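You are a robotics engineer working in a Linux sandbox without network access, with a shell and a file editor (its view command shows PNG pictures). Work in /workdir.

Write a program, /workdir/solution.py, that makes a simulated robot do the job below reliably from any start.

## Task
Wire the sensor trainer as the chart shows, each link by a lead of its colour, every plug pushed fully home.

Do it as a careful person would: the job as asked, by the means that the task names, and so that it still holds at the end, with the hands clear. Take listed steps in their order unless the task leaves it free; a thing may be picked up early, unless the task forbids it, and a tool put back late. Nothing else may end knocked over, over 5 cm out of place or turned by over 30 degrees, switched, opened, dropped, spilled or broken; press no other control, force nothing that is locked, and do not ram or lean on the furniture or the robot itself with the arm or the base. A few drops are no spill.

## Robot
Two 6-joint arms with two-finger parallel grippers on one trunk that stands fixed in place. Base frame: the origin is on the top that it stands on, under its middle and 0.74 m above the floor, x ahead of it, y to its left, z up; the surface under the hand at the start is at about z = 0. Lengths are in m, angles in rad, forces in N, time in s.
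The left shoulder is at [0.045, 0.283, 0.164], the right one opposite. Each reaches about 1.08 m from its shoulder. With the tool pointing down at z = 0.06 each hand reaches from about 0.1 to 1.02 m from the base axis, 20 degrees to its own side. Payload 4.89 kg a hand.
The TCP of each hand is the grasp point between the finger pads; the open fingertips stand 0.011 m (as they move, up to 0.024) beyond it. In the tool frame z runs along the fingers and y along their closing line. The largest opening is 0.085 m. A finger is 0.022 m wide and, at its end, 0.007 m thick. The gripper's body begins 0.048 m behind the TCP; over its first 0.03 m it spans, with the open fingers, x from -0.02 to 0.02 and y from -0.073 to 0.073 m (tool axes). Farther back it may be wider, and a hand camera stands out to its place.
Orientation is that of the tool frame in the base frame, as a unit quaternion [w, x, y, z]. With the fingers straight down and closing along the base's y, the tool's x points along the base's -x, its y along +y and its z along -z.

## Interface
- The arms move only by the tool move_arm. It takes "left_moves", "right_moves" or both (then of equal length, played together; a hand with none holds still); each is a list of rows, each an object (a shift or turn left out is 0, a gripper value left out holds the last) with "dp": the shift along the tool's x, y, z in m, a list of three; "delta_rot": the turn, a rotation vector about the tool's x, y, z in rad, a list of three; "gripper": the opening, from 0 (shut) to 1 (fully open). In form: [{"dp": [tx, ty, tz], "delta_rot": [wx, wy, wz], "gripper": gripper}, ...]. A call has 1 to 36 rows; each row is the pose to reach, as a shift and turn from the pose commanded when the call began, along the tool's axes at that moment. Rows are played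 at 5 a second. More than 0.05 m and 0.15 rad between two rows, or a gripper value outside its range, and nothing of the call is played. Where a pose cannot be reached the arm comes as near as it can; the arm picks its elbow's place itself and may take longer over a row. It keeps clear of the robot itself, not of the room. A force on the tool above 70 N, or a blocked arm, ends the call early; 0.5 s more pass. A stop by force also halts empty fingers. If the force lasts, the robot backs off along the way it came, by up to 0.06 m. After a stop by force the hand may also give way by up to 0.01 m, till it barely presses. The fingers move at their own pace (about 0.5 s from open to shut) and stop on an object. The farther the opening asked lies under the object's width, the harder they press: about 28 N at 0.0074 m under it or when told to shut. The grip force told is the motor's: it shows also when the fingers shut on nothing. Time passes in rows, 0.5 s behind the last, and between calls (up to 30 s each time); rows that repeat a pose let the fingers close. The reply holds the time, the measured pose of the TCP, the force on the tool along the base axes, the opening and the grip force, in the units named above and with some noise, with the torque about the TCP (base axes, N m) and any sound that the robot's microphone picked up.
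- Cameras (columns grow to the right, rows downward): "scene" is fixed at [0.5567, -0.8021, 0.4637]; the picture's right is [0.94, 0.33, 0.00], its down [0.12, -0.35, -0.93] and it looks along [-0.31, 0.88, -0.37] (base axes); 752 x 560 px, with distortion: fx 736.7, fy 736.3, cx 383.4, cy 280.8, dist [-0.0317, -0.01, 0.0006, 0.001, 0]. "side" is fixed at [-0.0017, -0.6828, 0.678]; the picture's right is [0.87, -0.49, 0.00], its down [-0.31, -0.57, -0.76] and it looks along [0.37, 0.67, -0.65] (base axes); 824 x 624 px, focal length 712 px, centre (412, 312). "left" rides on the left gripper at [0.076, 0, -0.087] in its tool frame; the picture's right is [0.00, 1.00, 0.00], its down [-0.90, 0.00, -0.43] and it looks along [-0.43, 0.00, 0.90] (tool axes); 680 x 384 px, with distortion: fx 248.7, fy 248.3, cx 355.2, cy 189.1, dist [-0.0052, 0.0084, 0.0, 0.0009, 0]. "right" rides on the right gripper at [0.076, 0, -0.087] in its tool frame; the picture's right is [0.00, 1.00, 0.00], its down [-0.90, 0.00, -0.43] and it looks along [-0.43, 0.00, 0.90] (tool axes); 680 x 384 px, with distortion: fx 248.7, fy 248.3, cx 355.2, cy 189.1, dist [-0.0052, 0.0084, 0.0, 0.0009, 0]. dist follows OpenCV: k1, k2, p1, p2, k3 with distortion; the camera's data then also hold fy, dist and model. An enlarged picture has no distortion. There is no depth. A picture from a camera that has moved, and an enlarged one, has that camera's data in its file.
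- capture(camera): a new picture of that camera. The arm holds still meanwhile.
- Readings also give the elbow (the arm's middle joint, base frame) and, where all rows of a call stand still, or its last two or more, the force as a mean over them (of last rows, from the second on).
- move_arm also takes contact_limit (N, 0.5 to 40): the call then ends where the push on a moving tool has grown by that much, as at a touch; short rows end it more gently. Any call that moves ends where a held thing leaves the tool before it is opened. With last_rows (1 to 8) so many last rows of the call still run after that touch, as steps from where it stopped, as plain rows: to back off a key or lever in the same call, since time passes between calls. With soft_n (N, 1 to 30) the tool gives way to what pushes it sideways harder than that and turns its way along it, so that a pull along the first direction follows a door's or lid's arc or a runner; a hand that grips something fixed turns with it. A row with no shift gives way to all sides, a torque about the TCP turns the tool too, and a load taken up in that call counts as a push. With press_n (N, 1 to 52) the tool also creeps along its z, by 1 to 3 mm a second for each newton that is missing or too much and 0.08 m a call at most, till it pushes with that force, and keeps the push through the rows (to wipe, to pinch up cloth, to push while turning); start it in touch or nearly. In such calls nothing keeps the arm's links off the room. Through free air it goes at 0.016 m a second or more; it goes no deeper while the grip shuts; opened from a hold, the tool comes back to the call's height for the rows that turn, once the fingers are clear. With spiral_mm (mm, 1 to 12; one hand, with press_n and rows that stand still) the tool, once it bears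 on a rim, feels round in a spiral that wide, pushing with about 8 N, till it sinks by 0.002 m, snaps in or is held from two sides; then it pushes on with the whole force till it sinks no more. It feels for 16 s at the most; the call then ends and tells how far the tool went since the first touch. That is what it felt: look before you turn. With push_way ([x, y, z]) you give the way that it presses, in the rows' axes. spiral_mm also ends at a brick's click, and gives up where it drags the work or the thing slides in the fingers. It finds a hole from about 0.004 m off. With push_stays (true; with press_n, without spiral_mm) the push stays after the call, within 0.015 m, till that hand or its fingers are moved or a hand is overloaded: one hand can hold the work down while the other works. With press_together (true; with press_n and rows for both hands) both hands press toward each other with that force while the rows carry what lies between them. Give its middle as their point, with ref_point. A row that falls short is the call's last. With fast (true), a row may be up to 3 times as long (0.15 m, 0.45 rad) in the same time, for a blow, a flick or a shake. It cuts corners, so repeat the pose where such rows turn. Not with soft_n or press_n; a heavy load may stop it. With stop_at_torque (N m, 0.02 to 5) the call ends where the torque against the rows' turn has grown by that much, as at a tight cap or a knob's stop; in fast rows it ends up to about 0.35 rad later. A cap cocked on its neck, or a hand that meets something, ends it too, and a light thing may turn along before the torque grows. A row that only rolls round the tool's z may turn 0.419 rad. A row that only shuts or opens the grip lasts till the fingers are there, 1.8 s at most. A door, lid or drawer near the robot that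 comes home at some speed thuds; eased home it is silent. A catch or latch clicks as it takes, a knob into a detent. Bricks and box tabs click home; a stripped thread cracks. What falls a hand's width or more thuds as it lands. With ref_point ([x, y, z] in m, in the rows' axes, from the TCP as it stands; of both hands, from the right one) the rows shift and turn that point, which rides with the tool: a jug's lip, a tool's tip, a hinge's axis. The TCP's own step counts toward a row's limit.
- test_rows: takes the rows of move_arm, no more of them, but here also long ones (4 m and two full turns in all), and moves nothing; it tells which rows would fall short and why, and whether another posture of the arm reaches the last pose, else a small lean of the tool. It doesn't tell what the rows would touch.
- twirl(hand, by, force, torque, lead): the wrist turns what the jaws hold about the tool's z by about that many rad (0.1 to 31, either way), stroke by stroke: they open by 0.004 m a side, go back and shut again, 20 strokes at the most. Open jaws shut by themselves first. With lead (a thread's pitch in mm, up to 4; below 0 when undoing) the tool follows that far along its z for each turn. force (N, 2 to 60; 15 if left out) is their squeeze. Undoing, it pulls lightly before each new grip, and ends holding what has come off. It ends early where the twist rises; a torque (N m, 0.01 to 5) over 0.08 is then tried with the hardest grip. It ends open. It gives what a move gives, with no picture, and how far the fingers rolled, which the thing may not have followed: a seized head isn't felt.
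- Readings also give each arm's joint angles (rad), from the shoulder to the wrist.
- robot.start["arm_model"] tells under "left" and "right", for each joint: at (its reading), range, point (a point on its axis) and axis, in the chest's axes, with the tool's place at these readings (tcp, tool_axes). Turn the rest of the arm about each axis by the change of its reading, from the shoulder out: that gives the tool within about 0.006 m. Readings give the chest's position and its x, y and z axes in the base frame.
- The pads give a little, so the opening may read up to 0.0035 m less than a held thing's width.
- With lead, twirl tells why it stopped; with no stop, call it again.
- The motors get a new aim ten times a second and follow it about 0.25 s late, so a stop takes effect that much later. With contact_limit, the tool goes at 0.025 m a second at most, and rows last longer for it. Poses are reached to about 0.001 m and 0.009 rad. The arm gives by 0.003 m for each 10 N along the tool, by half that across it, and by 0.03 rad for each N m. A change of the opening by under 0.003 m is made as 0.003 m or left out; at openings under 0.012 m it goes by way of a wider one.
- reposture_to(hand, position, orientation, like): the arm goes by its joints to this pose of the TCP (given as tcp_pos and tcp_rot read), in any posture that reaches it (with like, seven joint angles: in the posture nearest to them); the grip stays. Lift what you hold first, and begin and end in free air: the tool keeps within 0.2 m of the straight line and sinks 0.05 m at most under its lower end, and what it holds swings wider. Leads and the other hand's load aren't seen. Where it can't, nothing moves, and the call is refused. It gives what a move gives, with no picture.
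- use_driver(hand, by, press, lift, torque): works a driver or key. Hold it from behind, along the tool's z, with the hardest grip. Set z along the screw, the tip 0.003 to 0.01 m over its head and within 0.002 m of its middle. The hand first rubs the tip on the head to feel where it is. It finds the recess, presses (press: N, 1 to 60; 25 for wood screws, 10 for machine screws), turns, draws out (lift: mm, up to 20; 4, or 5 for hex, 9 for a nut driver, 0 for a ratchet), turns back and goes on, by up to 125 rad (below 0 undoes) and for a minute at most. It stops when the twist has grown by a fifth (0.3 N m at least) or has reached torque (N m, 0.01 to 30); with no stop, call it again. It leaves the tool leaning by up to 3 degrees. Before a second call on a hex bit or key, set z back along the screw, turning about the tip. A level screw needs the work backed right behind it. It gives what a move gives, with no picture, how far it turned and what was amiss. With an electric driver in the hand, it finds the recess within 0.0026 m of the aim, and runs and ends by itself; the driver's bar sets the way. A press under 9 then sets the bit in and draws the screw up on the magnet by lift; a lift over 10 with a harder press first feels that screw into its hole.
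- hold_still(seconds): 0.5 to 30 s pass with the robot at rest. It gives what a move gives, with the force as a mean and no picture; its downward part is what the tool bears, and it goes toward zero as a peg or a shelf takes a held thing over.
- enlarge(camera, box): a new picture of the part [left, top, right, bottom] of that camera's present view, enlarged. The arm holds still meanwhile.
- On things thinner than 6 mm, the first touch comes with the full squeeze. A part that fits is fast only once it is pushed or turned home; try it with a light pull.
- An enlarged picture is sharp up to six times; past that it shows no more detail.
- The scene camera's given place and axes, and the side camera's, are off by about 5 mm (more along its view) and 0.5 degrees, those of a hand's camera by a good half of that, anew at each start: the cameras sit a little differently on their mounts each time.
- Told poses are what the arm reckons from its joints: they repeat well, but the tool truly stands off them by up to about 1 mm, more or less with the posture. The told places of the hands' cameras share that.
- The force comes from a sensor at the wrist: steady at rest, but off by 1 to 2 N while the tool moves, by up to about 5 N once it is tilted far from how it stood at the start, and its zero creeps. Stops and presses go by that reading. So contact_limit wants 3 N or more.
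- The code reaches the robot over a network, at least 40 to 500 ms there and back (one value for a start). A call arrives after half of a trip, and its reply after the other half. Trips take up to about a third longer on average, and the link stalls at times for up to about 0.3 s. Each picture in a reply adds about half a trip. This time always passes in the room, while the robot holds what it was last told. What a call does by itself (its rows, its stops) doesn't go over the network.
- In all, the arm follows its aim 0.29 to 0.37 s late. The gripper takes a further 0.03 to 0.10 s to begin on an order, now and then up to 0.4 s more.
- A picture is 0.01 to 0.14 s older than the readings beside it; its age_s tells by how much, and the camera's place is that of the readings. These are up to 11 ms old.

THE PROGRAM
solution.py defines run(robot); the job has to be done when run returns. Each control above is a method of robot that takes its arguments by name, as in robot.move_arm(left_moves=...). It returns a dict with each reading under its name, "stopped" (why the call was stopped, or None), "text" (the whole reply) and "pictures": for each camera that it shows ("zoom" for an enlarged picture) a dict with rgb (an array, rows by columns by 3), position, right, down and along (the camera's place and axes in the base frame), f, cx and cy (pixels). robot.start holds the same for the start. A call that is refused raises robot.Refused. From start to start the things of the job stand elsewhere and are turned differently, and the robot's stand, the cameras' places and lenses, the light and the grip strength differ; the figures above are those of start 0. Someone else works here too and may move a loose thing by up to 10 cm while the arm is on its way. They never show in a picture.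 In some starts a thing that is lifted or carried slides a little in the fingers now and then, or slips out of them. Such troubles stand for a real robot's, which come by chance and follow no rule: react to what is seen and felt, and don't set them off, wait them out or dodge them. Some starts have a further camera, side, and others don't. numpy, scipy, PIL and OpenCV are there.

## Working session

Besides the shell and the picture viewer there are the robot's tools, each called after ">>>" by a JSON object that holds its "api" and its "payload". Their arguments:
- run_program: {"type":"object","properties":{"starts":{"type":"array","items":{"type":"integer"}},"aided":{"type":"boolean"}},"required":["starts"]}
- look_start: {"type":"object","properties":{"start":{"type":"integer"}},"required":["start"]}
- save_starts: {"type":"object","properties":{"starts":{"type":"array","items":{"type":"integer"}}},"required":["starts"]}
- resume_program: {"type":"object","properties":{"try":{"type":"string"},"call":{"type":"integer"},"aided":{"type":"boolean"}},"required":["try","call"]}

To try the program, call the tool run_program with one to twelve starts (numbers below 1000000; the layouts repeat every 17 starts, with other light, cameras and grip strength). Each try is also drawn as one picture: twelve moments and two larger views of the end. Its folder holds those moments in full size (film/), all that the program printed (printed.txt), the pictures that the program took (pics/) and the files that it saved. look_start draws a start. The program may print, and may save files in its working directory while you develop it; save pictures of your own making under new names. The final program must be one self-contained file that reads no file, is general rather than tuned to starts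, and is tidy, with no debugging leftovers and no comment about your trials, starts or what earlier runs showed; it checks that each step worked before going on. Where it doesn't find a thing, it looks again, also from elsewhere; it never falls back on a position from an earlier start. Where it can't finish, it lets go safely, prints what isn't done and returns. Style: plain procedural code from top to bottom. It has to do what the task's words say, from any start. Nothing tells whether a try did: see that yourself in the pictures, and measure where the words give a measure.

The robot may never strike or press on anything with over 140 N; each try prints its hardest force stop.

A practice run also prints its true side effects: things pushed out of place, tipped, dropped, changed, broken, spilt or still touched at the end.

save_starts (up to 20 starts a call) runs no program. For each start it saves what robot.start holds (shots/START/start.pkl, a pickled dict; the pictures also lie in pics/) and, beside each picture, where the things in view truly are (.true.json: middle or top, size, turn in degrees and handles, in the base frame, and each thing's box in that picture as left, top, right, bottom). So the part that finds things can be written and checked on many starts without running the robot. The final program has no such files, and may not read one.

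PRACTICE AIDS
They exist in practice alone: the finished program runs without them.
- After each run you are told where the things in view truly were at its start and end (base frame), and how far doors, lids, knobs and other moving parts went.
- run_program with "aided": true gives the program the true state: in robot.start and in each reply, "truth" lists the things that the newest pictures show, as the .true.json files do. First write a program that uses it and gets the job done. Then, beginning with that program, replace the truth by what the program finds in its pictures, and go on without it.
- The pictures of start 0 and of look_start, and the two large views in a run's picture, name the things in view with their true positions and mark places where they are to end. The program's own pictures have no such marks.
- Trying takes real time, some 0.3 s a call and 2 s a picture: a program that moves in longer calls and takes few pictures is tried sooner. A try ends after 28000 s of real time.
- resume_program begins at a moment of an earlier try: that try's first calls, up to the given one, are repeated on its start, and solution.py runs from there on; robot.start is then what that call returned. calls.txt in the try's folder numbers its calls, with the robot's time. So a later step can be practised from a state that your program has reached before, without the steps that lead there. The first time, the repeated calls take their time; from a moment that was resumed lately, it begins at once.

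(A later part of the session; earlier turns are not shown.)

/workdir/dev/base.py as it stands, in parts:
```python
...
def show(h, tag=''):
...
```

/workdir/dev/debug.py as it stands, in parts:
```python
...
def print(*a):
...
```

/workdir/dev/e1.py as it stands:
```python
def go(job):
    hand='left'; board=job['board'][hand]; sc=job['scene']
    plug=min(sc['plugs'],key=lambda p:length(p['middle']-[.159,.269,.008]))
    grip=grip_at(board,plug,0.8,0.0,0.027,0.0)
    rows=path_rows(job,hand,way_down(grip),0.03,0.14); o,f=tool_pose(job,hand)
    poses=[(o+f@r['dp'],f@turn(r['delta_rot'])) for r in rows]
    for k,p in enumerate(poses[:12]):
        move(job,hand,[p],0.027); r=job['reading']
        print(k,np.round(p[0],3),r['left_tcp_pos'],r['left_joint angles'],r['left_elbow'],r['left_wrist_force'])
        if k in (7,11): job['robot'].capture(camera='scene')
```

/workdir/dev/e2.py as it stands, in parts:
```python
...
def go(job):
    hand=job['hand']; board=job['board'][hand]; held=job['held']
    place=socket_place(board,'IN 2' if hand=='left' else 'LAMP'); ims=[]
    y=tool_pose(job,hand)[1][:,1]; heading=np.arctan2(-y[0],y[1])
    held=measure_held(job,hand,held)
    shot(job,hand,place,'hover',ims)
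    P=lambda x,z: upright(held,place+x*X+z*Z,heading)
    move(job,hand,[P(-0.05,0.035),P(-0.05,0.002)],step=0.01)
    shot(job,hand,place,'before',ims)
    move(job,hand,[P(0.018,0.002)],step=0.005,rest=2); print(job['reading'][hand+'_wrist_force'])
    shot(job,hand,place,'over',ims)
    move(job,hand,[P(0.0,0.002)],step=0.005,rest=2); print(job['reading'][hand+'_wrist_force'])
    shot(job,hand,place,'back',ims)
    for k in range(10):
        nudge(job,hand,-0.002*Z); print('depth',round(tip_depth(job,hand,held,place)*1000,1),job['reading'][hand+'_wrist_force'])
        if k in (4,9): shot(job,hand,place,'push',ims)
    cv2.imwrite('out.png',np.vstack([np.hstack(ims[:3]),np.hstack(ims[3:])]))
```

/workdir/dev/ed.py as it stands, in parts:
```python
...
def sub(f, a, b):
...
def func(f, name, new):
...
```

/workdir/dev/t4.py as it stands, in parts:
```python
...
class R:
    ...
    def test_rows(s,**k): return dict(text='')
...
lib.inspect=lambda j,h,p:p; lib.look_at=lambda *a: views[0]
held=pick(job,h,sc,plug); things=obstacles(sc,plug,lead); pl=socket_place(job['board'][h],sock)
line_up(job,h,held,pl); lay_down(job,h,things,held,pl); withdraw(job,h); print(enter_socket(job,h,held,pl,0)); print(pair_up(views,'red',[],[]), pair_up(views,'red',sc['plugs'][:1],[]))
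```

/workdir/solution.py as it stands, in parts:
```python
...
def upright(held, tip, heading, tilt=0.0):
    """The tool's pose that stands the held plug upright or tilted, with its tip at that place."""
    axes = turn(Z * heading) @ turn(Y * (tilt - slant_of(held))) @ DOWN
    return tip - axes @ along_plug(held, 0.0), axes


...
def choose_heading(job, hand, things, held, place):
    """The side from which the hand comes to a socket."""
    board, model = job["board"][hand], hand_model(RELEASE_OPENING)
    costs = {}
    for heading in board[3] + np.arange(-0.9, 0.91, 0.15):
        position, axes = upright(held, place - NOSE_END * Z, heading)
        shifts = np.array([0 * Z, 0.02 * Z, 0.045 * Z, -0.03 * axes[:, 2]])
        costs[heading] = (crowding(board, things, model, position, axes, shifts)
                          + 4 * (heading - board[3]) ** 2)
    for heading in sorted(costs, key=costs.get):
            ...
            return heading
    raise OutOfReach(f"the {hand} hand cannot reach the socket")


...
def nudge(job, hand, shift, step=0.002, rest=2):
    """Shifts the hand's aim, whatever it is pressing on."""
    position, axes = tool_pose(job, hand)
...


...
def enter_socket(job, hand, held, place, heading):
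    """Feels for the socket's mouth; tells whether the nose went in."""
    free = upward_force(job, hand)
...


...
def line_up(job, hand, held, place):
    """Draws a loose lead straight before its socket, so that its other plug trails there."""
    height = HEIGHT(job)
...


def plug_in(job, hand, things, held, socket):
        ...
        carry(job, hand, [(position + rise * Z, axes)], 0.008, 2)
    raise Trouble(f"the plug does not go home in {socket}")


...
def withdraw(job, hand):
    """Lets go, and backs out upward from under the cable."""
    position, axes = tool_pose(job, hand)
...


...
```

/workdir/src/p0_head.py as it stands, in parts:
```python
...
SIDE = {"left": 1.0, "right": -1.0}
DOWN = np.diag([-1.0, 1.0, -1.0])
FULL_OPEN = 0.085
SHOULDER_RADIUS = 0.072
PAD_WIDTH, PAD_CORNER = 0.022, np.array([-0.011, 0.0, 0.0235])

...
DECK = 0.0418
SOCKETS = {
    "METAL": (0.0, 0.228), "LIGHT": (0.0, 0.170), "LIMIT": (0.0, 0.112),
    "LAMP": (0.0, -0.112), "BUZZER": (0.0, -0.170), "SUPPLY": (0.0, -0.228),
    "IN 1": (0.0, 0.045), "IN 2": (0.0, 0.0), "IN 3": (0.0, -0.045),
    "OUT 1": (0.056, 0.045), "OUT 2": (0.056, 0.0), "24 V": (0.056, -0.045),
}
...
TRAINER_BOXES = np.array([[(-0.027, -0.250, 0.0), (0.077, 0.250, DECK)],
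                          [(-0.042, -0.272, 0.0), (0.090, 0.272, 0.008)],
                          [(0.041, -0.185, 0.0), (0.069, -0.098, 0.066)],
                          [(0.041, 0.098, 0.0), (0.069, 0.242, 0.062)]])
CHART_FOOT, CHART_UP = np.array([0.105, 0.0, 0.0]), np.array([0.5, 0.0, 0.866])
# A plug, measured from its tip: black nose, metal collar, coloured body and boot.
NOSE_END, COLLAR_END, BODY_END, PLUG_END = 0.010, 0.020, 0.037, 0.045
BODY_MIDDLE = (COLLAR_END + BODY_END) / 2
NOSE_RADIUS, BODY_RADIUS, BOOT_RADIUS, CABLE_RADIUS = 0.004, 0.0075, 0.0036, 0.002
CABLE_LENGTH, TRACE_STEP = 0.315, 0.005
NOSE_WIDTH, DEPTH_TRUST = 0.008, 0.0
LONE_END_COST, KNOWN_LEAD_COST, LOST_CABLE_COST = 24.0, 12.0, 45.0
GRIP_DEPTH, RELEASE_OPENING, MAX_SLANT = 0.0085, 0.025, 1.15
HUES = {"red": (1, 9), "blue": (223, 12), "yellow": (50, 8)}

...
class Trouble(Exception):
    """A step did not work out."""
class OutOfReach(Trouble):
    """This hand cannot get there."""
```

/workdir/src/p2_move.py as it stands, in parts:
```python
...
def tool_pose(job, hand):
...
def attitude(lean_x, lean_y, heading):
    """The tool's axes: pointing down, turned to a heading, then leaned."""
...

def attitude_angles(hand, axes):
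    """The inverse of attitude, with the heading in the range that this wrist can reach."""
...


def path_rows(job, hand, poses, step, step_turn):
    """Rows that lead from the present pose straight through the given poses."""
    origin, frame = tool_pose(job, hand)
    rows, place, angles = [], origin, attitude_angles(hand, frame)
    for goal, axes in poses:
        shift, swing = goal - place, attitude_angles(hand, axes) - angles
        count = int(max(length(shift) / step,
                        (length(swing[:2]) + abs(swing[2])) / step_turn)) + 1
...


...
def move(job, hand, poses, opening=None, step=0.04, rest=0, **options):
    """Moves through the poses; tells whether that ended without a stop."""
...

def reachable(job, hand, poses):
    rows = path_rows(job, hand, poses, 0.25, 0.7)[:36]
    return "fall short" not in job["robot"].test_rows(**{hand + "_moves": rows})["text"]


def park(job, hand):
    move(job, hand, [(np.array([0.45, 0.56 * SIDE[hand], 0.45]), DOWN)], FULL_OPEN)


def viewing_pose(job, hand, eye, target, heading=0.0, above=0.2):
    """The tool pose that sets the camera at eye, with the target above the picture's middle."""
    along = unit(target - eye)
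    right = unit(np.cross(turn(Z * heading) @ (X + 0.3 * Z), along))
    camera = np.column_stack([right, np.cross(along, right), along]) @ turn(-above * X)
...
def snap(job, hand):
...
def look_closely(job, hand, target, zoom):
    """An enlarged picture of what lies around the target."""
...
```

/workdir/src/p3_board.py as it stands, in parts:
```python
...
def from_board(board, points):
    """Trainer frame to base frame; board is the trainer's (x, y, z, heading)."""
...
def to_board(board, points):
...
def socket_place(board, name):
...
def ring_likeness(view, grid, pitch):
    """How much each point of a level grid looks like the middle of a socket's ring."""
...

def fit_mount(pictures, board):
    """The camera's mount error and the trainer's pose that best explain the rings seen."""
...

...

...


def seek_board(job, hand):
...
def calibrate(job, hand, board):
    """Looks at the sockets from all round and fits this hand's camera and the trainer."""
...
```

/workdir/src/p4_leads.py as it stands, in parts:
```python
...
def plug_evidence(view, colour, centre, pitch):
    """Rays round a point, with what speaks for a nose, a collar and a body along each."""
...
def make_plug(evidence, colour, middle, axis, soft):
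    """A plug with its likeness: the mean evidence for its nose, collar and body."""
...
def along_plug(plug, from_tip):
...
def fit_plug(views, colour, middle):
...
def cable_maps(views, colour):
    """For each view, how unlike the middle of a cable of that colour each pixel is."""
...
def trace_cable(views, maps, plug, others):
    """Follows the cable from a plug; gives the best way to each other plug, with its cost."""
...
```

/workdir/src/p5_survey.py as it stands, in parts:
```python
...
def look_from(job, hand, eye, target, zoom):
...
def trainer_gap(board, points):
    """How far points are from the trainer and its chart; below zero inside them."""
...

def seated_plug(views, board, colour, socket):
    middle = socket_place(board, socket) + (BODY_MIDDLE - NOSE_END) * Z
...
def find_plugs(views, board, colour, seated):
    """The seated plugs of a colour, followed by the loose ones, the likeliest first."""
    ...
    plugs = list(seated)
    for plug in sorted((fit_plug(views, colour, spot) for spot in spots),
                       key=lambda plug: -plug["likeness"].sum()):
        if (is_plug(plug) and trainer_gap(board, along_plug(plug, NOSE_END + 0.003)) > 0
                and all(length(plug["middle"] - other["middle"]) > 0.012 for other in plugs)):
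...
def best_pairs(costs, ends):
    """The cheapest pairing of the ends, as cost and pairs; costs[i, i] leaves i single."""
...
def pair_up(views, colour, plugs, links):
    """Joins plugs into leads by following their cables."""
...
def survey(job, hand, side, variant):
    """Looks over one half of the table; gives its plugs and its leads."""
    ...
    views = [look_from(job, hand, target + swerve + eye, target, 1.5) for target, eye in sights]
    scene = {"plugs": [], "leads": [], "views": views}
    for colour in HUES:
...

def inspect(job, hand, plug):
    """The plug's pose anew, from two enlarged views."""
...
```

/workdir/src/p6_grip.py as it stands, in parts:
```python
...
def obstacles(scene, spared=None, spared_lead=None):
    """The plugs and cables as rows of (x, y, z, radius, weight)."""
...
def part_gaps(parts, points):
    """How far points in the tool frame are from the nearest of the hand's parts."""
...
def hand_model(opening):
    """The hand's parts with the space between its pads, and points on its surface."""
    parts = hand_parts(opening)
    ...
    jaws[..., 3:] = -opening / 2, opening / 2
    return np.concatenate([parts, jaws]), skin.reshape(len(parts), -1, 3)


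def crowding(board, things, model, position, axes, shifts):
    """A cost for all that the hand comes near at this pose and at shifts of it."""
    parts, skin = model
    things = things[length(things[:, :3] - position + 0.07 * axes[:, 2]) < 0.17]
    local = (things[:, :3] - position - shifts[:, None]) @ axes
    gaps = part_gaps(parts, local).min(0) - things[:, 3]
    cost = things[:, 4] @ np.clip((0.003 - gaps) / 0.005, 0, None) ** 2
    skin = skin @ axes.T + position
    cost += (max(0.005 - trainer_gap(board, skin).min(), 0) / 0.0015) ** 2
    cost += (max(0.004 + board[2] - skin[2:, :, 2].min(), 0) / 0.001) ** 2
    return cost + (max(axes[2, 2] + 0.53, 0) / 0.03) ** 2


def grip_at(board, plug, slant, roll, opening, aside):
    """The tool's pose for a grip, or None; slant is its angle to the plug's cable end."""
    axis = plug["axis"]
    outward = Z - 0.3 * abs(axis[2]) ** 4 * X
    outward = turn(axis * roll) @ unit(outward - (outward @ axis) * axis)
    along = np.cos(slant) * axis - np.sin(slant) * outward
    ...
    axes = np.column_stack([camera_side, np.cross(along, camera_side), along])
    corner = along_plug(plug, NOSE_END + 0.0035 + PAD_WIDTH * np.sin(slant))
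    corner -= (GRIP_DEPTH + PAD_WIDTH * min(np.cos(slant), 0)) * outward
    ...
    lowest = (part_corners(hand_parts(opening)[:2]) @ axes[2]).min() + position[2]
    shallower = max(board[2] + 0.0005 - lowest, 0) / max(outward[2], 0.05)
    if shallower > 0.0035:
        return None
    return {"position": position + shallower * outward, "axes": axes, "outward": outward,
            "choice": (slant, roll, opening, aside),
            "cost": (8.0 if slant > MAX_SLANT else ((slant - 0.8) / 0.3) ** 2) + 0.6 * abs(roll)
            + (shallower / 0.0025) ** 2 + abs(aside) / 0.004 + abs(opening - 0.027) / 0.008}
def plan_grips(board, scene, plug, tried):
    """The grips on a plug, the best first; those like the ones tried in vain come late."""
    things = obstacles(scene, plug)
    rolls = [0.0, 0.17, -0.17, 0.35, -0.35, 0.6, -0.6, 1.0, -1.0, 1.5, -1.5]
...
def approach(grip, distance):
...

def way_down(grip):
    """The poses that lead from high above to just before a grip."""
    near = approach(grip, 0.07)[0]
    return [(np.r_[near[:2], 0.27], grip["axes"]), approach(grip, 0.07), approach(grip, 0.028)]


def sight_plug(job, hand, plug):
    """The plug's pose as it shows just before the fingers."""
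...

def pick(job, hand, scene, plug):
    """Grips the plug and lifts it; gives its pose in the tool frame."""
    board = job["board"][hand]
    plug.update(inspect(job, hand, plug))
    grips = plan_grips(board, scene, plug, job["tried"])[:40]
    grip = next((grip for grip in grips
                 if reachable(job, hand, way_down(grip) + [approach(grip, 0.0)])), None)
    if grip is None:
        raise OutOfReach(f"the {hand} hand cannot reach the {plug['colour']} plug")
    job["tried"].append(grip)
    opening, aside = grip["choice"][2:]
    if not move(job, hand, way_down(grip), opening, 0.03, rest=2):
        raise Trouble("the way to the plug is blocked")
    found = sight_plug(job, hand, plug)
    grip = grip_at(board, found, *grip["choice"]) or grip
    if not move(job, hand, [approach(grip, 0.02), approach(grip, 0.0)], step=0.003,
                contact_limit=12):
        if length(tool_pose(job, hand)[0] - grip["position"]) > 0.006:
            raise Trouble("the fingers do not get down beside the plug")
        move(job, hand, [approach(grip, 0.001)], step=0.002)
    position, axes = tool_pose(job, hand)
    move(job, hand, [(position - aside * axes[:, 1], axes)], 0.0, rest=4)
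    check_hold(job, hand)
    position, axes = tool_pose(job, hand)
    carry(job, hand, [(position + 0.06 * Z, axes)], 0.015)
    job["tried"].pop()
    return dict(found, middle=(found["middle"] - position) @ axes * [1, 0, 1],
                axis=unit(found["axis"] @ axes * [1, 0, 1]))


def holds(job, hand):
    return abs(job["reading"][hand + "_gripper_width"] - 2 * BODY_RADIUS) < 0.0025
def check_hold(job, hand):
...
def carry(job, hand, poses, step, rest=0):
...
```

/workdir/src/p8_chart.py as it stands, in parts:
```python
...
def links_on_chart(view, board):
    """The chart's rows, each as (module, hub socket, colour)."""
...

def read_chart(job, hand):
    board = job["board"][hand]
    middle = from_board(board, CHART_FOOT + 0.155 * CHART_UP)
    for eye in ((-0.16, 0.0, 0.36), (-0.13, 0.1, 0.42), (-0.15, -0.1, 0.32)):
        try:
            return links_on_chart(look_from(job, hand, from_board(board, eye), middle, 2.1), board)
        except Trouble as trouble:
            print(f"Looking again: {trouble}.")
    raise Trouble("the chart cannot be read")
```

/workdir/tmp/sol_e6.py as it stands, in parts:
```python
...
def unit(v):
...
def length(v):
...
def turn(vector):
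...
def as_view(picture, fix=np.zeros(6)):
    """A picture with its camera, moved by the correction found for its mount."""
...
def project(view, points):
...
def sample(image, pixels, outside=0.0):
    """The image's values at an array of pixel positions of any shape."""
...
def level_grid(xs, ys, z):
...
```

View /workdir/tmp/d.png

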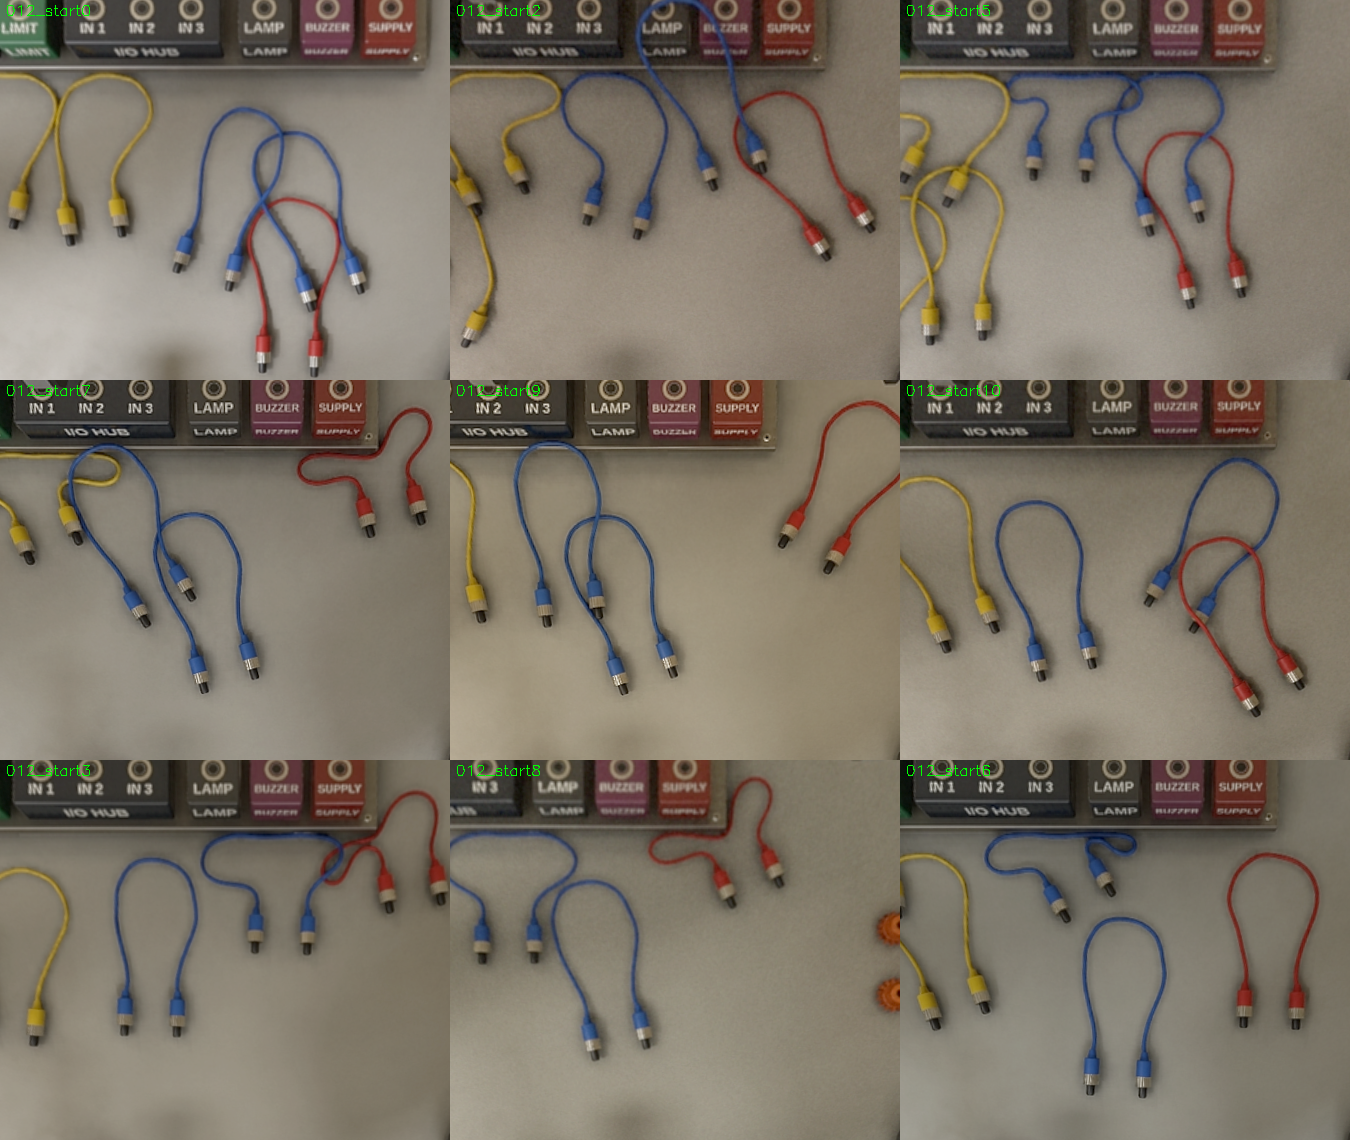

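```bash
cd /workdir && cat dev/ed.py && cp -r src src_012 && cat > tmp/edit1.py <<'E'
import sys; sys.path.insert(0,'dev')
from ed import *
H='p0_head'
sub(H,'''NOSE_END, COLLAR_END, BODY_END, PLUG_END = 0.010, 0.020, 0.037, 0.045''','''NOSE_END, COLLAR_END, BODY_END, PLUG_END = 0.011, 0.021, 0.038, 0.046''')
sub(H,'''NOSE_WIDTH, DEPTH_TRUST = 0.008, 0.0
''','')
sub(H,'''GRIP_DEPTH, RELEASE_OPENING, MAX_SLANT = 0.0085, 0.025, 1.15
''','''GRIP_DEPTH, PAD_CLEARANCE, RELEASE_OPENING, MAX_SLANT = 0.0085, 0.0058, 0.025, 1.15
MAX_STEPS = 44
''')
sub(H,'''SHOULDER_RADIUS = 0.072
''','''SHOULDER_RADIUS, WRIST_LENGTH, WRIST_OFFSET = 0.072, 0.242, 0.125
''')
M='p2_move'
func(M,'attitude_angles','''def attitude_angles(axes, middle):
    """The inverse of attitude, with the heading within half a turn of middle."""
    hinge = np.cross(-Z, axes[:, 2])
    lean = unit(hinge) * np.arctan2(length(hinge), -axes[2, 2])
    level = turn(-lean) @ axes @ DOWN
    heading = (np.arctan2(level[1, 0], level[0, 0]) - middle + np.pi) % (2 * np.pi)
    return np.array([lean[0], lean[1], heading - np.pi + middle])


def easy_heading(job, hand, position, axes):
    """The heading that leaves the arm's last joint in the middle of its range."""
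    pivot = job["robot"].start["arm_model"][hand]["point"][0]
    x, y, _ = position - WRIST_LENGTH * axes[:, 2] - pivot
    return np.arctan2(y, x) + SIDE[hand] * np.arcsin(min(WRIST_OFFSET / np.hypot(x, y), 1))
''')
sub(M,'''    rows, place, angles = [], origin, attitude_angles(hand, frame)
    for goal, axes in poses:
        shift, swing = goal - place, attitude_angles(hand, axes) - angles
''','''    joints = job["reading"][hand + "_joint angles"]
    rows, place, angles = [], origin, attitude_angles(frame, SIDE[hand] * (joints[-1] - joints[0]))
    for goal, axes in poses:
        shift = goal - place
        swing = attitude_angles(axes, easy_heading(job, hand, goal, axes)) - angles
''')
func(M,'reachable','''def reachable(job, hand, poses):
    for step in 0.04 * 1.3 ** np.arange(8):
        rows = path_rows(job, hand, poses, step, 6 * step)
        if len(rows) <= 36:
            break
    return "fall short" not in job["robot"].test_rows(**{hand + "_moves": rows})["text"]


def off_shoulder(point, height=None):
    """The point, moved ahead where the hand could not rise there past a shoulder."""
    x, y, z = point
    return np.array([max(x, 0.24 if abs(y) > 0.12 else 0.2), y, z if height is None else height])
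''')
B='p3_board'
sub(B,'''def fit_mount(''','''def ring_shows(views, place):
    """Tells whether a socket's ring is seen whole, with no plug in it."""
    span = np.arange(-15, 16) * 0.001
    grid = level_grid(place[0] + span, place[1] + span, place[2])
    return max(ring_likeness(view, grid, 0.001).max() for view in views) > 0.83


def fit_mount(''')
S='p5_survey'
func(S,'settle','''def floor_under(board, point):
    """The height of the table or of the trainer's top under a point."""
    low, high = TRAINER_BOXES[0, :, :2]
    local = to_board(board, point)[:2]
    return board[2] + DECK * (point[2] > DECK and (local > low).all() and (local < high).all())


def settle(board, plug):
    """The plug, raised where the pictures put it a little into the table."""
    ends = along_plug(plug, np.array([NOSE_END, BODY_END]))
    lowest = board[2] + BODY_RADIUS * length(plug["axis"][:2])
    ends[:, 2] = np.maximum(ends[:, 2], lowest)
    axis = unit(ends[0] - ends[1])
    return dict(plug, middle=ends[1] + (BODY_END - BODY_MIDDLE) * axis, axis=axis)
''')
func(S,'seated_plug','''def merit(plug):
    return plug["likeness"] @ (0.3, 1.0, 1.0)


def seated_plugs(job, views, board, colour):
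    """The plugs of a colour that were put into sockets and are still there."""
    plugs = []
    for socket in (name for name in job["seated"] if job["seated"][name] == colour):
        place = socket_place(board, socket)
        middle = place + (BODY_MIDDLE - NOSE_END) * Z
        evidence = [plug_evidence(view, colour, middle, 0.0013) for view in views]
        plug = dict(make_plug(evidence, colour, middle, -Z, 0.001), socket=socket)
        if (plug["likeness"][2] > (0.2 if socket in job["not_home"] else -0.6)
                and not ring_shows(views, place)):
            plugs.append(plug)
    return plugs
''')
sub(S,'''    for plug in sorted((fit_plug(views, colour, spot) for spot in spots),
                       key=lambda plug: -plug["likeness"].sum()):
''','''    for plug in sorted((fit_plug(views, colour, spot) for spot in spots), key=merit, reverse=True):
''')
func(S,'pair_up','''def pair_up(job, views, colour, plugs):
    """Joins plugs into leads by following their cables."""
    maps = cable_maps(views, colour)
    traces = [trace_cable(views, maps, plug, plugs) for plug in plugs]
    costs = np.diag([LONE_END_COST * (1.2 if plug["socket"] else min(2.2 * merit(plug) - 1.1, 1.2))
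                     for plug in plugs])
    known = {frozenset(link[:2]): -100.0 if link in job["made"] else KNOWN_LEAD_COST
             for link in job["links"]}
    leads = {}
    for first, second in itertools.combinations(range(len(plugs)), 2):
        ends = plugs[first], plugs[second]
        (cost, cable), (back_cost, back) = traces[first][second], traces[second][first]
        leads[first, second] = {"colour": colour, "ends": ends, "cost": min(cost, back_cost),
                                "cable": cable if cost <= back_cost else back[::-1],
                                "sockets": frozenset(end["socket"] for end in ends) - {None}}
        costs[first, second] = min(cost, back_cost,
                                   known.get(leads[first, second]["sockets"], LOST_CABLE_COST))
    return [leads[pair] for pair in best_pairs(costs, list(range(len(plugs))))[1]]


def make_out(job, views, board):
    """The plugs and the leads that the views show."""
    scene = {"plugs": [], "leads": []}
    for colour in HUES:
        wanted = 2 * sum(link[2] == colour for link in job["links"])
        plugs = find_plugs(views, board, colour, seated_plugs(job, views, board, colour))
        plugs[wanted:] = [plug for plug in plugs[wanted:wanted + 2] if merit(plug) > 0.9]
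        scene["plugs"] += plugs
        scene["leads"] += pair_up(job, views, colour, plugs)
    return scene
''')
s=open('src/p5_survey.py').read(); a=s.index('    scene = {"plugs": [], "leads": [], "views": views}'); b=s.index('def inspect(')
open('src/p5_survey.py','w').write(s[:a]+'    return make_out(job, views, board)\n\n\n'+s[b:])
G='p6_grip'
func(G,'obstacles','''def obstacles(plugs, leads, spared):
    """The plugs but the spared one, and the cables, as rows of (x, y, z, radius, weight)."""
    rows = [np.zeros((0, 5))]
    for plug in plugs:
        if plug is not spared:
            centres = along_plug(plug, np.array([0.004, 0.015, 0.025, 0.034, 0.043]))
            radii = [NOSE_RADIUS, BODY_RADIUS, BODY_RADIUS, BODY_RADIUS, BOOT_RADIUS]
            rows.append(np.c_[centres, radii, np.full(5, 20.0 if plug["socket"] else 3.0)])
    for lead in leads:
        if lead["cost"] < LONE_END_COST:
            cable = lead["cable"]
            if any(end is spared for end in lead["ends"]):
                cable = cable[5:] if lead["ends"][0] is spared else cable[:-5]
            rows.append(np.c_[cable, np.tile([CABLE_RADIUS, 0.5], (len(cable), 1))])
    return np.concatenate(rows)
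''')
sub(G,'''    """The hand's parts with the space between its pads, and points on its surface."""''','''    """The space between the hand's pads and its parts, and points on its surface."""''')
sub(G,'np.concatenate([parts, jaws])','np.concatenate([jaws, parts])')
func(G,'crowding','''def crowding(board, things, model, position, axes, shifts):
    """A cost for all that the hand comes near at this pose and at shifts of it.

    Cables give way, so they count in full only at the fingertips.
    """
    parts, skin = model
    things = things[length(things[:, :3] - position + 0.07 * axes[:, 2]) < 0.17]
    local = (things[:, :3] - position - shifts[:, None]) @ axes
    gaps = np.array([part_gaps(parts, local).min(0), part_gaps(parts[:5], local[:2]).min(0)])
    anywhere, at_tips = things[:, 4] * np.clip((0.003 + things[:, 3] - gaps) / 0.005, 0, None) ** 2
    cable = things[:, 3] == CABLE_RADIUS
    cost = anywhere[~cable].sum() + at_tips[cable].sum() + 3 * np.tanh(anywhere[cable].sum() / 10)
    skin = skin @ axes.T + position
    gaps = trainer_gap(board, skin).min(1)
    cost += (max(0.002 - gaps[:2].min(), 0.005 - gaps[2:].min(), 0) / 0.0015) ** 2
    cost += (max(0.004 + board[2] - skin[2:, :, 2].min(), 0) / 0.001) ** 2
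    return cost + (max(axes[2, 2] + 0.53, 0) / 0.03) ** 2
''')
sub(G,'NOSE_END + 0.0035 + PAD_WIDTH','NOSE_END + PAD_CLEARANCE * (slant < MAX_SLANT) + PAD_WIDTH')
sub(G,'''    corner = along_plug(plug, NOSE_END + PAD_CLEARANCE * (slant < MAX_SLANT) + PAD_WIDTH * np.sin(slant))
''','''    corner = along_plug(plug, min(NOSE_END + PAD_CLEARANCE + PAD_WIDTH * np.sin(slant), BODY_END))
''')
sub(G,'max(board[2] + 0.0005 - lowest, 0) / max(outward[2], 0.05)','max(floor_under(board, plug["middle"]) + 5e-4 - lowest, 0) / max(outward[2], 0.05)')
sub(G,'''"axes": axes, "outward": outward,
            "choice": (slant, roll, opening, aside),''','''"axes": axes,
            "outward": unit(outward + max(0.6 - outward[2], 0) * Z),
            "choice": (slant, roll, opening, aside),''')
sub(G,'things = obstacles(scene, plug)','things = obstacles(scene["plugs"], scene["leads"], plug)')
func(G,'way_down','''def way_down(grip):
    """The poses that lead from high above to just before a grip."""
    near, axes = approach(grip, 0.07)
    return [(off_shoulder(near, 0.27), axes), (off_shoulder(near), axes), (near, axes),
            approach(grip, 0.028)]
''')
func(G,'pick','''def pick(job, hand, scene, plug):
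    """Grips the plug and lifts it; gives its pose in the tool frame."""
    board = job["board"][hand]
    if not plug["socket"]:
        plug.update(inspect(job, hand, plug))
    grips = [grip for grip in plan_grips(board, scene, plug, job["tried"]) if grip["cost"] < 40]
    grip = next((grip for grip in grips[:20] + grips[20::4]
                 if reachable(job, hand, way_down(grip) + [approach(grip, 0.0)])), None)
    if grip is None:
        raise OutOfReach(f"the {hand} hand cannot reach the {plug['colour']} plug")
    job["tried"].append(grip)
    opening, aside = grip["choice"][2:]
    if not move(job, hand, way_down(grip), opening, 0.03, rest=2):
        raise Trouble("the way to the plug is blocked")
    found = plug if plug["socket"] else sight_plug(job, hand, plug)
    grip = grip_at(board, found, *grip["choice"]) or grip
    if not move(job, hand, [approach(grip, 0.02), approach(grip, 0.0)], step=0.003,
                contact_limit=12):
        if length(tool_pose(job, hand)[0] - grip["position"]) > 0.006:
            raise Trouble("the fingers do not get down beside the plug")
        move(job, hand, [approach(grip, 0.001)], step=0.002)
    position, axes = tool_pose(job, hand)
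    move(job, hand, [(position - aside * axes[:, 1], axes)], 0.0, rest=4)
    check_hold(job, hand)
    position, axes = tool_pose(job, hand)
    lifted = position + 0.06 * Z
    carry(job, hand, [(lifted, axes), (off_shoulder(lifted), axes)], 0.015)
    job["tried"].pop()
    return dict(found, middle=(found["middle"] - position) @ axes * [1, 0, 1],
                axis=unit(found["axis"] @ axes * [1, 0, 1]))
''')
C='p8_chart'
func(C,'read_chart','''def read_chart(job, hand):
    """The chart's links, once two views of it read the same."""
    board, readings = job["board"][hand], []
    middle = from_board(board, CHART_FOOT + 0.155 * CHART_UP)
    for eye in ((-0.16, 0.0, 0.36), (-0.13, -0.08, 0.40), (-0.15, 0.07, 0.33),
                (-0.11, 0.02, 0.43), (-0.17, -0.04, 0.30)):
        try:
            links = links_on_chart(look_from(job, hand, from_board(board, eye), middle, 2.1), board)
        except Trouble:
            continue
        if links in readings:
            return links
        readings.append(links)
    raise Trouble("the chart cannot be read")
''')
E
python3 tmp/edit1.py && cat > src/p7_insert.py <<'E'
# ---------------------------------------------------------------- plugging in

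def slant_of(held):
    return np.arctan2(held["axis"][0], held["axis"][2])


def held_outline(eye, middles, axes):
    """Points on a held plug's edges in the tool frame, for each of many poses.

    The edges are the nose's two flanks and its end, the collar's front rim with the
    body's shoulder, the collar's back rim, and the collar's flanks.
    """
    outward = np.cross(Y, axes)[:, None]

    def points(*places):
        from_tip, aside, out = (v.reshape(-1, 1) for v in np.broadcast_arrays(*places))
        return (middles[:, None] + (BODY_MIDDLE - from_tip) * axes[:, None]
                + aside * Y + out * outward)

    angles, flank = np.linspace(-1.25, 1.25, 21), np.linspace(0.003, 0.009, 10)
    rim = COLLAR_RADIUS * np.sin(angles), COLLAR_RADIUS * np.cos(angles)
    from_behind = np.sign(((middles - eye) * axes).sum(1) + BODY_MIDDLE)[:, None, None]
    return [points(flank, -NOSE_RADIUS, 0.0), points(flank, NOSE_RADIUS, 0.0),
            points(0.0, np.linspace(-0.0018, 0.0018, 10), 0.0) + 0.003 * from_behind * outward,
            points([[NOSE_END], [BODY_END]], *rim), points(COLLAR_END, *rim),
            points(NOSE_END + np.arange(1, 6) * 0.001, [[-COLLAR_RADIUS], [COLLAR_RADIUS]], 0.0)]


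def fit_held(view, held):
    """The held plug's pose that fits the edges in a view given in the tool frame."""
    image = view["rgb"].astype(np.float32)
    level = cv2.GaussianBlur(image.mean(2), (0, 0), 3)[..., None] + 10
    across, down = (ndimage.gaussian_filter(image, (1.1, 1.1, 0), order) / level
                    for order in ((0, 1, 0), (1, 0, 0)))
    edges = np.maximum([-across.mean(2), across.mean(2), -down.mean(2), np.abs(down).mean(2),
                        np.ptp(down, axis=2), np.abs(across).mean(2)], 0)
    edges = [edge / (cv2.dilate(edge, np.ones((7, 7))) + 0.05) for edge in edges]
    # A change is a shift aside, toward the tip and toward the camera, and a tilt.
    dice = np.random.default_rng(0)
    changes = dice.normal(size=(20000, 4)) * (0.001, 0.004, 0.002, 0.3)
    changes *= dice.uniform(0.3, 1.3, (20000, 1))
    for blur in (3.0, 2.5, 2.0, 1.6, 1.3, 1.0, 0.8):
        slants = slant_of(held) + changes[:, 3:]
        axes = np.sin(slants) * X + np.cos(slants) * Z
        middles = held["middle"] + changes[:, :3] @ [Y, held["axis"], np.cross(Y, held["axis"])]
        score = sum(sample(cv2.GaussianBlur(edge, (0, 0), blur), project(view, part)).sum(1)
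                    for edge, part in zip(edges, held_outline(view["eye"], middles, axes)))
        score -= np.abs(changes[:, 2]) / (0.0008 * blur)
        changes = np.repeat(changes[score.argsort()[-60:]], 50, 0)
        changes += dice.normal(size=changes.shape) * blur * (6e-5, 1.2e-4, 4e-4, 0.015)
    return dict(held, middle=middles[score.argmax()], axis=axes[score.argmax()], score=score.max())


def measure_held(job, hand, held):
    """The held plug's pose anew, since it may have slid in the fingers."""
    position, axes = tool_pose(job, hand)
    view = look_closely(job, hand, position + axes @ along_plug(held, BODY_END / 2), 3.8)
    return fit_held(dict(view, eye=(view["eye"] - position) @ axes, axes=axes.T @ view["axes"]),
                    held)


def check_seat(held):
    """Makes sure that the plug sits in the fingers so that it can be pushed home."""
    corner = PAD_CORNER + PAD_WIDTH * X
    if (not 0.4 < slant_of(held) < MAX_SLANT
            or (along_plug(held, NOSE_END) - corner) @ held["axis"] < 0.001):
        raise Trouble("the plug has to be gripped anew")


def upright(held, tip, heading, tilt=0.0):
    """The tool's pose that stands the held plug upright or tilted, with its tip at that place."""
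    axes = turn(Z * heading) @ turn(Y * (tilt - slant_of(held))) @ DOWN
    return tip - axes @ along_plug(held, 0.0), axes


def near_socket(held, place, heading, *spots):
    """Poses with the upright plug's tip at spots given as (beyond, above) a socket."""
    return [upright(held, place + turn(Z * heading) @ (beyond, 0.0, above), heading)
            for beyond, above in spots]


def choose_heading(job, hand, things, held, place):
    """The side from which the hand comes to a socket."""
    board, model = job["board"][hand], hand_model(RELEASE_OPENING)
    costs = {}
    for heading in board[3] + np.arange(-0.9, 0.91, 0.15):
        position, axes = upright(held, place - NOSE_END * Z, heading)
        shifts = np.array([(0.0, 0.0, 0.0), (-0.035, 0.0, 0.013), (0.016, 0.0, 0.013)])
        costs[heading] = 4 * (heading - board[3]) ** 2 + crowding(
            board, things, model, position, axes, shifts @ turn(Z * heading).T)
    for heading in sorted(costs, key=costs.get):
        spots = *WAY_IN, *SWEEPS[0], (0.0, -0.022)
        if reachable(job, hand, near_socket(held, place, heading, *spots)):
            return heading
    raise OutOfReach(f"the {hand} hand cannot reach the socket")


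def nudge(job, hand, shift, step=0.002, rest=2):
    """Shifts the hand's aim, whatever it is pressing on."""
    position, axes = tool_pose(job, hand)
    return move(job, hand, [(position + shift, axes)], step=step, rest=rest)


def tip_depth(job, hand, held, place):
    position, axes = tool_pose(job, hand)
    return place[2] - position[2] - axes[2] @ along_plug(held, 0.0)


def upward_force(job, hand):
    return job["reading"][hand + "_wrist_force"][2]


def enter_socket(job, hand, held, place, heading):
    """Feels for the socket's mouth; tells whether the nose went in."""
    free = upward_force(job, hand)
    for beyond in (0.0, 0.002, -0.002, 0.004, -0.004):
        arrived = move(job, hand, near_socket(held, place, heading, (beyond, 0.0025)), step=0.005,
                       rest=2, contact_limit=10)
        check_hold(job, hand)
        if not arrived or upward_force(job, hand) - free > 6:
            return False
        nudge(job, hand, -0.007 * Z)
        if upward_force(job, hand) - free < 7.5 and tip_depth(job, hand, held, place) > 0.0012:
            return True
        nudge(job, hand, 0.007 * Z, 0.004, 0)
    return False


def push_home(job, hand, held, place):
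    """Pushes the entered plug down till it snaps in, eases off, and tells whether it is home."""
    aim = tip_depth(job, hand, held, place)
    for overshoot in (0.007, 0.011):
        if not nudge(job, hand, (aim - NOSE_END - overshoot) * Z):
            return False
        aim, depth = NOSE_END + overshoot, tip_depth(job, hand, held, place)
        home = "snap" in job["reading"]["text"] and depth > NOSE_END - 0.0025
        if home or depth > NOSE_END + 0.001:
            break
    nudge(job, hand, (aim - depth) * Z, 0.004, 1)
    return home


def line_up(job, hand, place):
    """Draws a loose lead straight before its socket, so that its other plug trails there."""
    position, axes = tool_pose(job, hand)
    poses = [(off_shoulder(position, max(position[2], 0.08)), axes),
             (off_shoulder(place - 0.19 * X, 0.08), attitude(0.0, 0.15, 0.0))]
    if reachable(job, hand, poses):
        carry(job, hand, poses, 0.02, 3)


def plug_in(job, hand, things, held, socket):
    """Sweeps stray cables off the socket with the held plug, and pushes the plug home."""
    place = socket_place(job["board"][hand], socket)
    heading = choose_heading(job, hand, things, held, place)
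    carry(job, hand, near_socket(held, place, heading, *WAY_IN), 0.02, 2)
    for sweep in SWEEPS:
        held.update(measure_held(job, hand, held))
        check_seat(held)
        swept = move(job, hand, near_socket(held, place, heading, *sweep), step=0.005, rest=1,
                     contact_limit=8)
        check_hold(job, hand)
        job["seated"][socket] = held["colour"]
        job["not_home"].add(socket)
        if (swept and enter_socket(job, hand, held, place, heading)
                and push_home(job, hand, held, place)):
            job["not_home"].remove(socket)
            return
        position, axes = tool_pose(job, hand)
        rise = HOVER + tip_depth(job, hand, held, place)
        carry(job, hand, [(position + rise * Z, axes)], 0.008, 2)
        del job["seated"][socket]
    raise Trouble(f"the plug does not go home in {socket}")


def lay_down(job, hand, things, held, anchor):
    """Lays the held plug flat on a clear spot before the trainer, pointing away from the anchor."""
    board, spots = job["board"][hand], []
    for heading, reach in itertools.product(np.arange(-1.0, 1.01, 0.2), (0.2, 0.175, 0.15)):
        inward = turn(Z * heading) @ X
        tip = np.r_[anchor[:2], board[2] + 0.012] - reach * inward
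        gap = length(tip + BODY_MIDDLE * inward - things[:, :3]).min(initial=0.04)
        if abs(tip[1]) < 0.36:
            spots.append((0.015 * abs(heading) - 0.3 * reach - gap, heading, tip))
    position, axes = tool_pose(job, hand)
    lifted = off_shoulder(position, max(position[2], 0.11))
    before = np.minimum(lifted, (board[0] - 0.07, 1.0, 1.0))
    tilt = min(np.pi / 2, slant_of(held) + 0.65)
    for _, heading, tip in sorted(spots, key=lambda spot: spot[0]):
        poses = [(lifted, axes), (before, axes), upright(held, tip + 0.06 * Z, heading, tilt),
                 upright(held, tip, heading, tilt)]
        if reachable(job, hand, poses):
            break
    else:
        poses = [(before, DOWN), (before * [1, 1, 0] + 0.05 * Z, DOWN)]
    if move(job, hand, poses[:-1], step=0.02):
        move(job, hand, poses[-1:], step=0.005, contact_limit=6)


def withdraw(job, hand):
    """Lets go, and backs out upward from under the cable."""
    position, axes = tool_pose(job, hand)
    if position[2] > 0.25 and not holds(job, hand):
        return
    move(job, hand, [(position, axes)], RELEASE_OPENING, rest=3)
    back = unit(np.cross(Z, axes[:, 1]))
    back *= np.clip(-2 * back[0], 0, 1)
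    move(job, hand, [(off_shoulder(position + 0.05 * back + 0.06 * Z), axes),
                     (off_shoulder(position + 0.14 * back, 0.27), attitude(0.0, -0.2, 0.0))],
         step=0.025)


E
cat > src/p9_main.py <<'E'
# ---------------------------------------------------------------- the job

def side_of(link):
    return np.sign(SOCKETS[link[0]][1])


def use_hand(job, hand):
    if hand != job["hand"]:
        park(job, job["hand"])
        job["hand"] = hand


def set_up(job):
    """Finds the trainer, calibrates both hand cameras on it and reads the chart."""
    for hand in SIDE:
        lens = job["lens"][hand] = as_view(snap(job, hand))
        position, axes = tool_pose(job, hand)
        job["mount"][hand] = (lens["eye"] - position) @ axes, axes.T @ lens["axes"]
        job["fix"][hand] = np.zeros(6)
    use_hand(job, "left")
    calibrate(job, "left", seek_board(job, "left"))
    use_hand(job, "right")
    calibrate(job, "right", job["board"]["left"])
    # The hub's back row comes first, and in a row the socket nearest to the module.
    job["links"] = sorted(read_chart(job, "right"), key=lambda link: (
        -SOCKETS[link[1]][0], -side_of(link) * SOCKETS[link[1]][1]))
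    job["setbacks"] = dict.fromkeys(job["links"], 0)


def take_stock(job, scene):
    """Notes which plugs are seen in their sockets, and which links are seen made."""
    job["seated"] = {plug["socket"]: plug["colour"] for plug in scene["plugs"] if plug["socket"]}
    job["not_home"] &= set(job["seated"])
    joined = [lead["sockets"] - job["not_home"] for lead in scene["leads"]]
    job["made"] = [link for link in job["links"] if set(link[:2]) in joined]


def next_link(job):
    """The first link not made yet, or None; one that keeps failing waits for the others."""
    return min((link for link in job["links"] if link not in job["made"]),
               key=lambda link: job["setbacks"][link] // 9, default=None)


def choose_lead(job, hand, scene, colour, socket):
    """The loose lead of a colour, and the end of it, that is best taken to a socket."""
    board = job["board"][hand]
    place, choices = socket_place(board, socket), []
    for lead in scene["leads"]:
        if lead["colour"] != colour or lead["sockets"]:
            continue
        for plug, mate in (lead["ends"], lead["ends"][::-1]):
            cost = min((grip["cost"] for grip in plan_grips(board, scene, plug, job["tried"])),
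                       default=40.0)
            cost += 10 * abs(plug["middle"][1] - place[1]) + 0.2 * lead["cost"]
            cost += 2.5 * ((plug["middle"] - mate["middle"])[1] * SOCKETS[socket][1] < 0)
            cost += 8 * sum(length(plug["middle"] - spot) < 0.01 for spot in job["chosen"])
            choices.append((cost, lead, plug))
    if not choices:
        raise OutOfReach(f"no loose {colour} lead is found")
    _, lead, plug = min(choices, key=lambda choice: choice[0])
    job["chosen"].append(plug["middle"])
    return lead, plug


def connect(job, hand, scene, lead, plug, socket):
    """Brings a plug home, or else lays it down where it is easy to grip."""
    place = socket_place(job["board"][hand], socket)
    held = pick(job, hand, scene, plug)
    others = [other for other in scene["leads"] if other is not lead]
    try:
        check_seat(held)
        if not lead["sockets"]:
            line_up(job, hand, place)
        seated = [other for other in scene["plugs"] if other["socket"]]
        plug_in(job, hand, obstacles(seated, [], plug), held, socket)
    except Trouble:
        if holds(job, hand):
            anchor = lead["ends"][0]["middle"] if lead["sockets"] else place
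            lay_down(job, hand, obstacles(scene["plugs"], others, plug), held, anchor)
        raise


def unplug(job, hand, scene, socket):
    plug = next(plug for plug in scene["plugs"] if plug["socket"] == socket)
    held = pick(job, hand, scene, plug)
    del job["seated"][socket]
    lay_down(job, hand, obstacles(scene["plugs"], scene["leads"], plug), held, plug["middle"])


def advance(job, hand, scene, link):
    """Takes a link one step further; where it is stuck or wrong, one step back."""
    *sockets, colour = link
    filled = [socket for socket in sockets if socket in job["seated"]]
    empty = [socket for socket in sockets if socket not in filled]
    loose = [socket for socket in filled if socket in job["not_home"]]
    if loose or (filled and job["streak"] >= (4 if empty else 2)):
        job["streak"] = 0
        unplug(job, hand, scene, (loose or filled)[-1])
    elif not empty:
        raise Trouble("the two plugs do not seem to be on one lead")
    elif filled:
        lead = next((lead for lead in scene["leads"] if lead["sockets"] == set(filled)), None)
        if lead is None:
            raise Trouble(f"the loose end for {empty[0]} is not found")
        connect(job, hand, scene, lead, lead["ends"][1], empty[0])
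    else:
        connect(job, hand, scene, *choose_lead(job, hand, scene, colour, empty[0]), empty[0])


def wire(job):
    """Works through the links, looking anew before each step, till all are seen made."""
    other_hand = False
    for step in range(MAX_STEPS):
        link = next_link(job)
        if link is None:
            return
        side = side_of(link)
        hand = "left" if (side > 0) != other_hand else "right"
        use_hand(job, hand)
        try:
            scene = survey(job, hand, side, step if job["streak"] else 0)
            take_stock(job, scene)
            if next_link(job) != link:
                link, job["streak"] = next_link(job), 0
            if link is not None and side_of(link) == side:
                advance(job, hand, scene, link)
            other_hand, job["streak"] = False, 0
        except (Trouble, job["robot"].Refused) as trouble:
            print(f"{link[0]} to {link[1]}: {trouble}.")
            other_hand = isinstance(trouble, OutOfReach) and job["streak"] % 2 == 1
            job["setbacks"][link] += 1
            job["streak"] += 1
        withdraw(job, hand)


def run(robot):
    job = {"robot": robot, "reading": robot.start, "hand": "right",
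           "lens": {}, "mount": {}, "fix": {}, "board": {}, "grey": {},
           "links": [], "made": [], "seated": {}, "not_home": set(),
           "tried": [], "chosen": [], "setbacks": {}, "streak": 0}
    try:
        set_up(job)
        wire(job)
    except (Trouble, robot.Refused) as trouble:
        print(f"The trainer is not wired: {trouble}.")
        withdraw(job, job["hand"])
    park(job, job["hand"])
    for link in job["links"]:
        print("{} to {} by a {} lead:".format(*link), "done" if link in job["made"] else "NOT DONE")
E
python3 - <<'E'
import sys; sys.path.insert(0,'dev')
from ed import *
sub('p0_head','''NOSE_RADIUS, BODY_RADIUS, BOOT_RADIUS, CABLE_RADIUS = 0.004, 0.0075, 0.0036, 0.002
CABLE_LENGTH, TRACE_STEP = 0.315, 0.005
''','''NOSE_RADIUS, COLLAR_RADIUS, BODY_RADIUS, BOOT_RADIUS = 0.00405, 0.0076, 0.0075, 0.0036
CABLE_RADIUS, CABLE_LENGTH, TRACE_STEP = 0.002, 0.315, 0.005
''')
sub('p0_head','''MAX_STEPS = 44
''','''MAX_STEPS = 44

# Ways for a plug's tip, as spots (beyond, above) a socket. A sweep pushes cables off it.
HOVER = 0.035
WAY_IN = (-0.065, HOVER), (-0.035, HOVER)
SWEEP_BACK = (-0.035, HOVER), (-0.035, 0.0025), (0.016, 0.0025)
SWEEP_FORTH = (0.017, HOVER), (0.017, 0.0025), (-0.025, 0.0025)
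SWEEPS = SWEEP_BACK, SWEEP_FORTH, SWEEP_BACK
''')
E
```

```text
import re
def sub(f, a, b):
    p='/workdir/'+(f if '/' in f else 'src/'+f); s=open(p).read()
    assert s.count(a)==1, (f, s.count(a), a[:60])
    open(p,'w').write(s.replace(a,b))
def func(f, name, new):
    p='/workdir/src/'+f; s=open(p).read()
    m=re.search(r'^def '+name+r'\(.*?(?=\n\n\n|\n*\Z)', s, re.S|re.M); assert m, name
    open(p,'w').write(s[:m.start()]+new.strip('\n')+s[m.end():] if new else s[:m.start()]+s[m.end()+3:])Traceback (most recent call last):
  File "/workdir/tmp/edit1.py", line 4, in <module>
    sub(H,'''NOSE_END, COLLAR_END, BODY_END, PLUG_END = 0.010, 0.020, 0.037, 0.045''','''NOSE_END, COLLAR_END, BODY_END, PLUG_END = 0.011, 0.021, 0.038, 0.046''')
    ~~~^^^^^^^^^^^^^^^^^^^^^^^^^^^^^^^^^^^^^^^^^^^^^^^^^^^^^^^^^^^^^^^^^^^^^^^^^^^^^^^^^^^^^^^^^^^^^^^^^^^^^^^^^^^^^^^^^^^^^^^^^^^^^^^^^^^^^^^^^^^^^^^^^^^^^^^^^^^
  File "/workdir/dev/ed.py", line 3, in sub
    p='/workdir/'+(f if '/' in f else 'src/'+f); s=open(p).read()
                                                   ~~~~^^^
FileNotFoundError: [Errno 2] No such file or directory: '/workdir/src/p0_head'
Traceback (most recent call last):
  File "<stdin>", line 3, in <module>
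  File "/workdir/dev/ed.py", line 3, in sub
    p='/workdir/'+(f if '/' in f else 'src/'+f); s=open(p).read()
                                                   ~~~~^^^
FileNotFoundError: [Errno 2] No such file or directory: '/workdir/src/p0_head'
```

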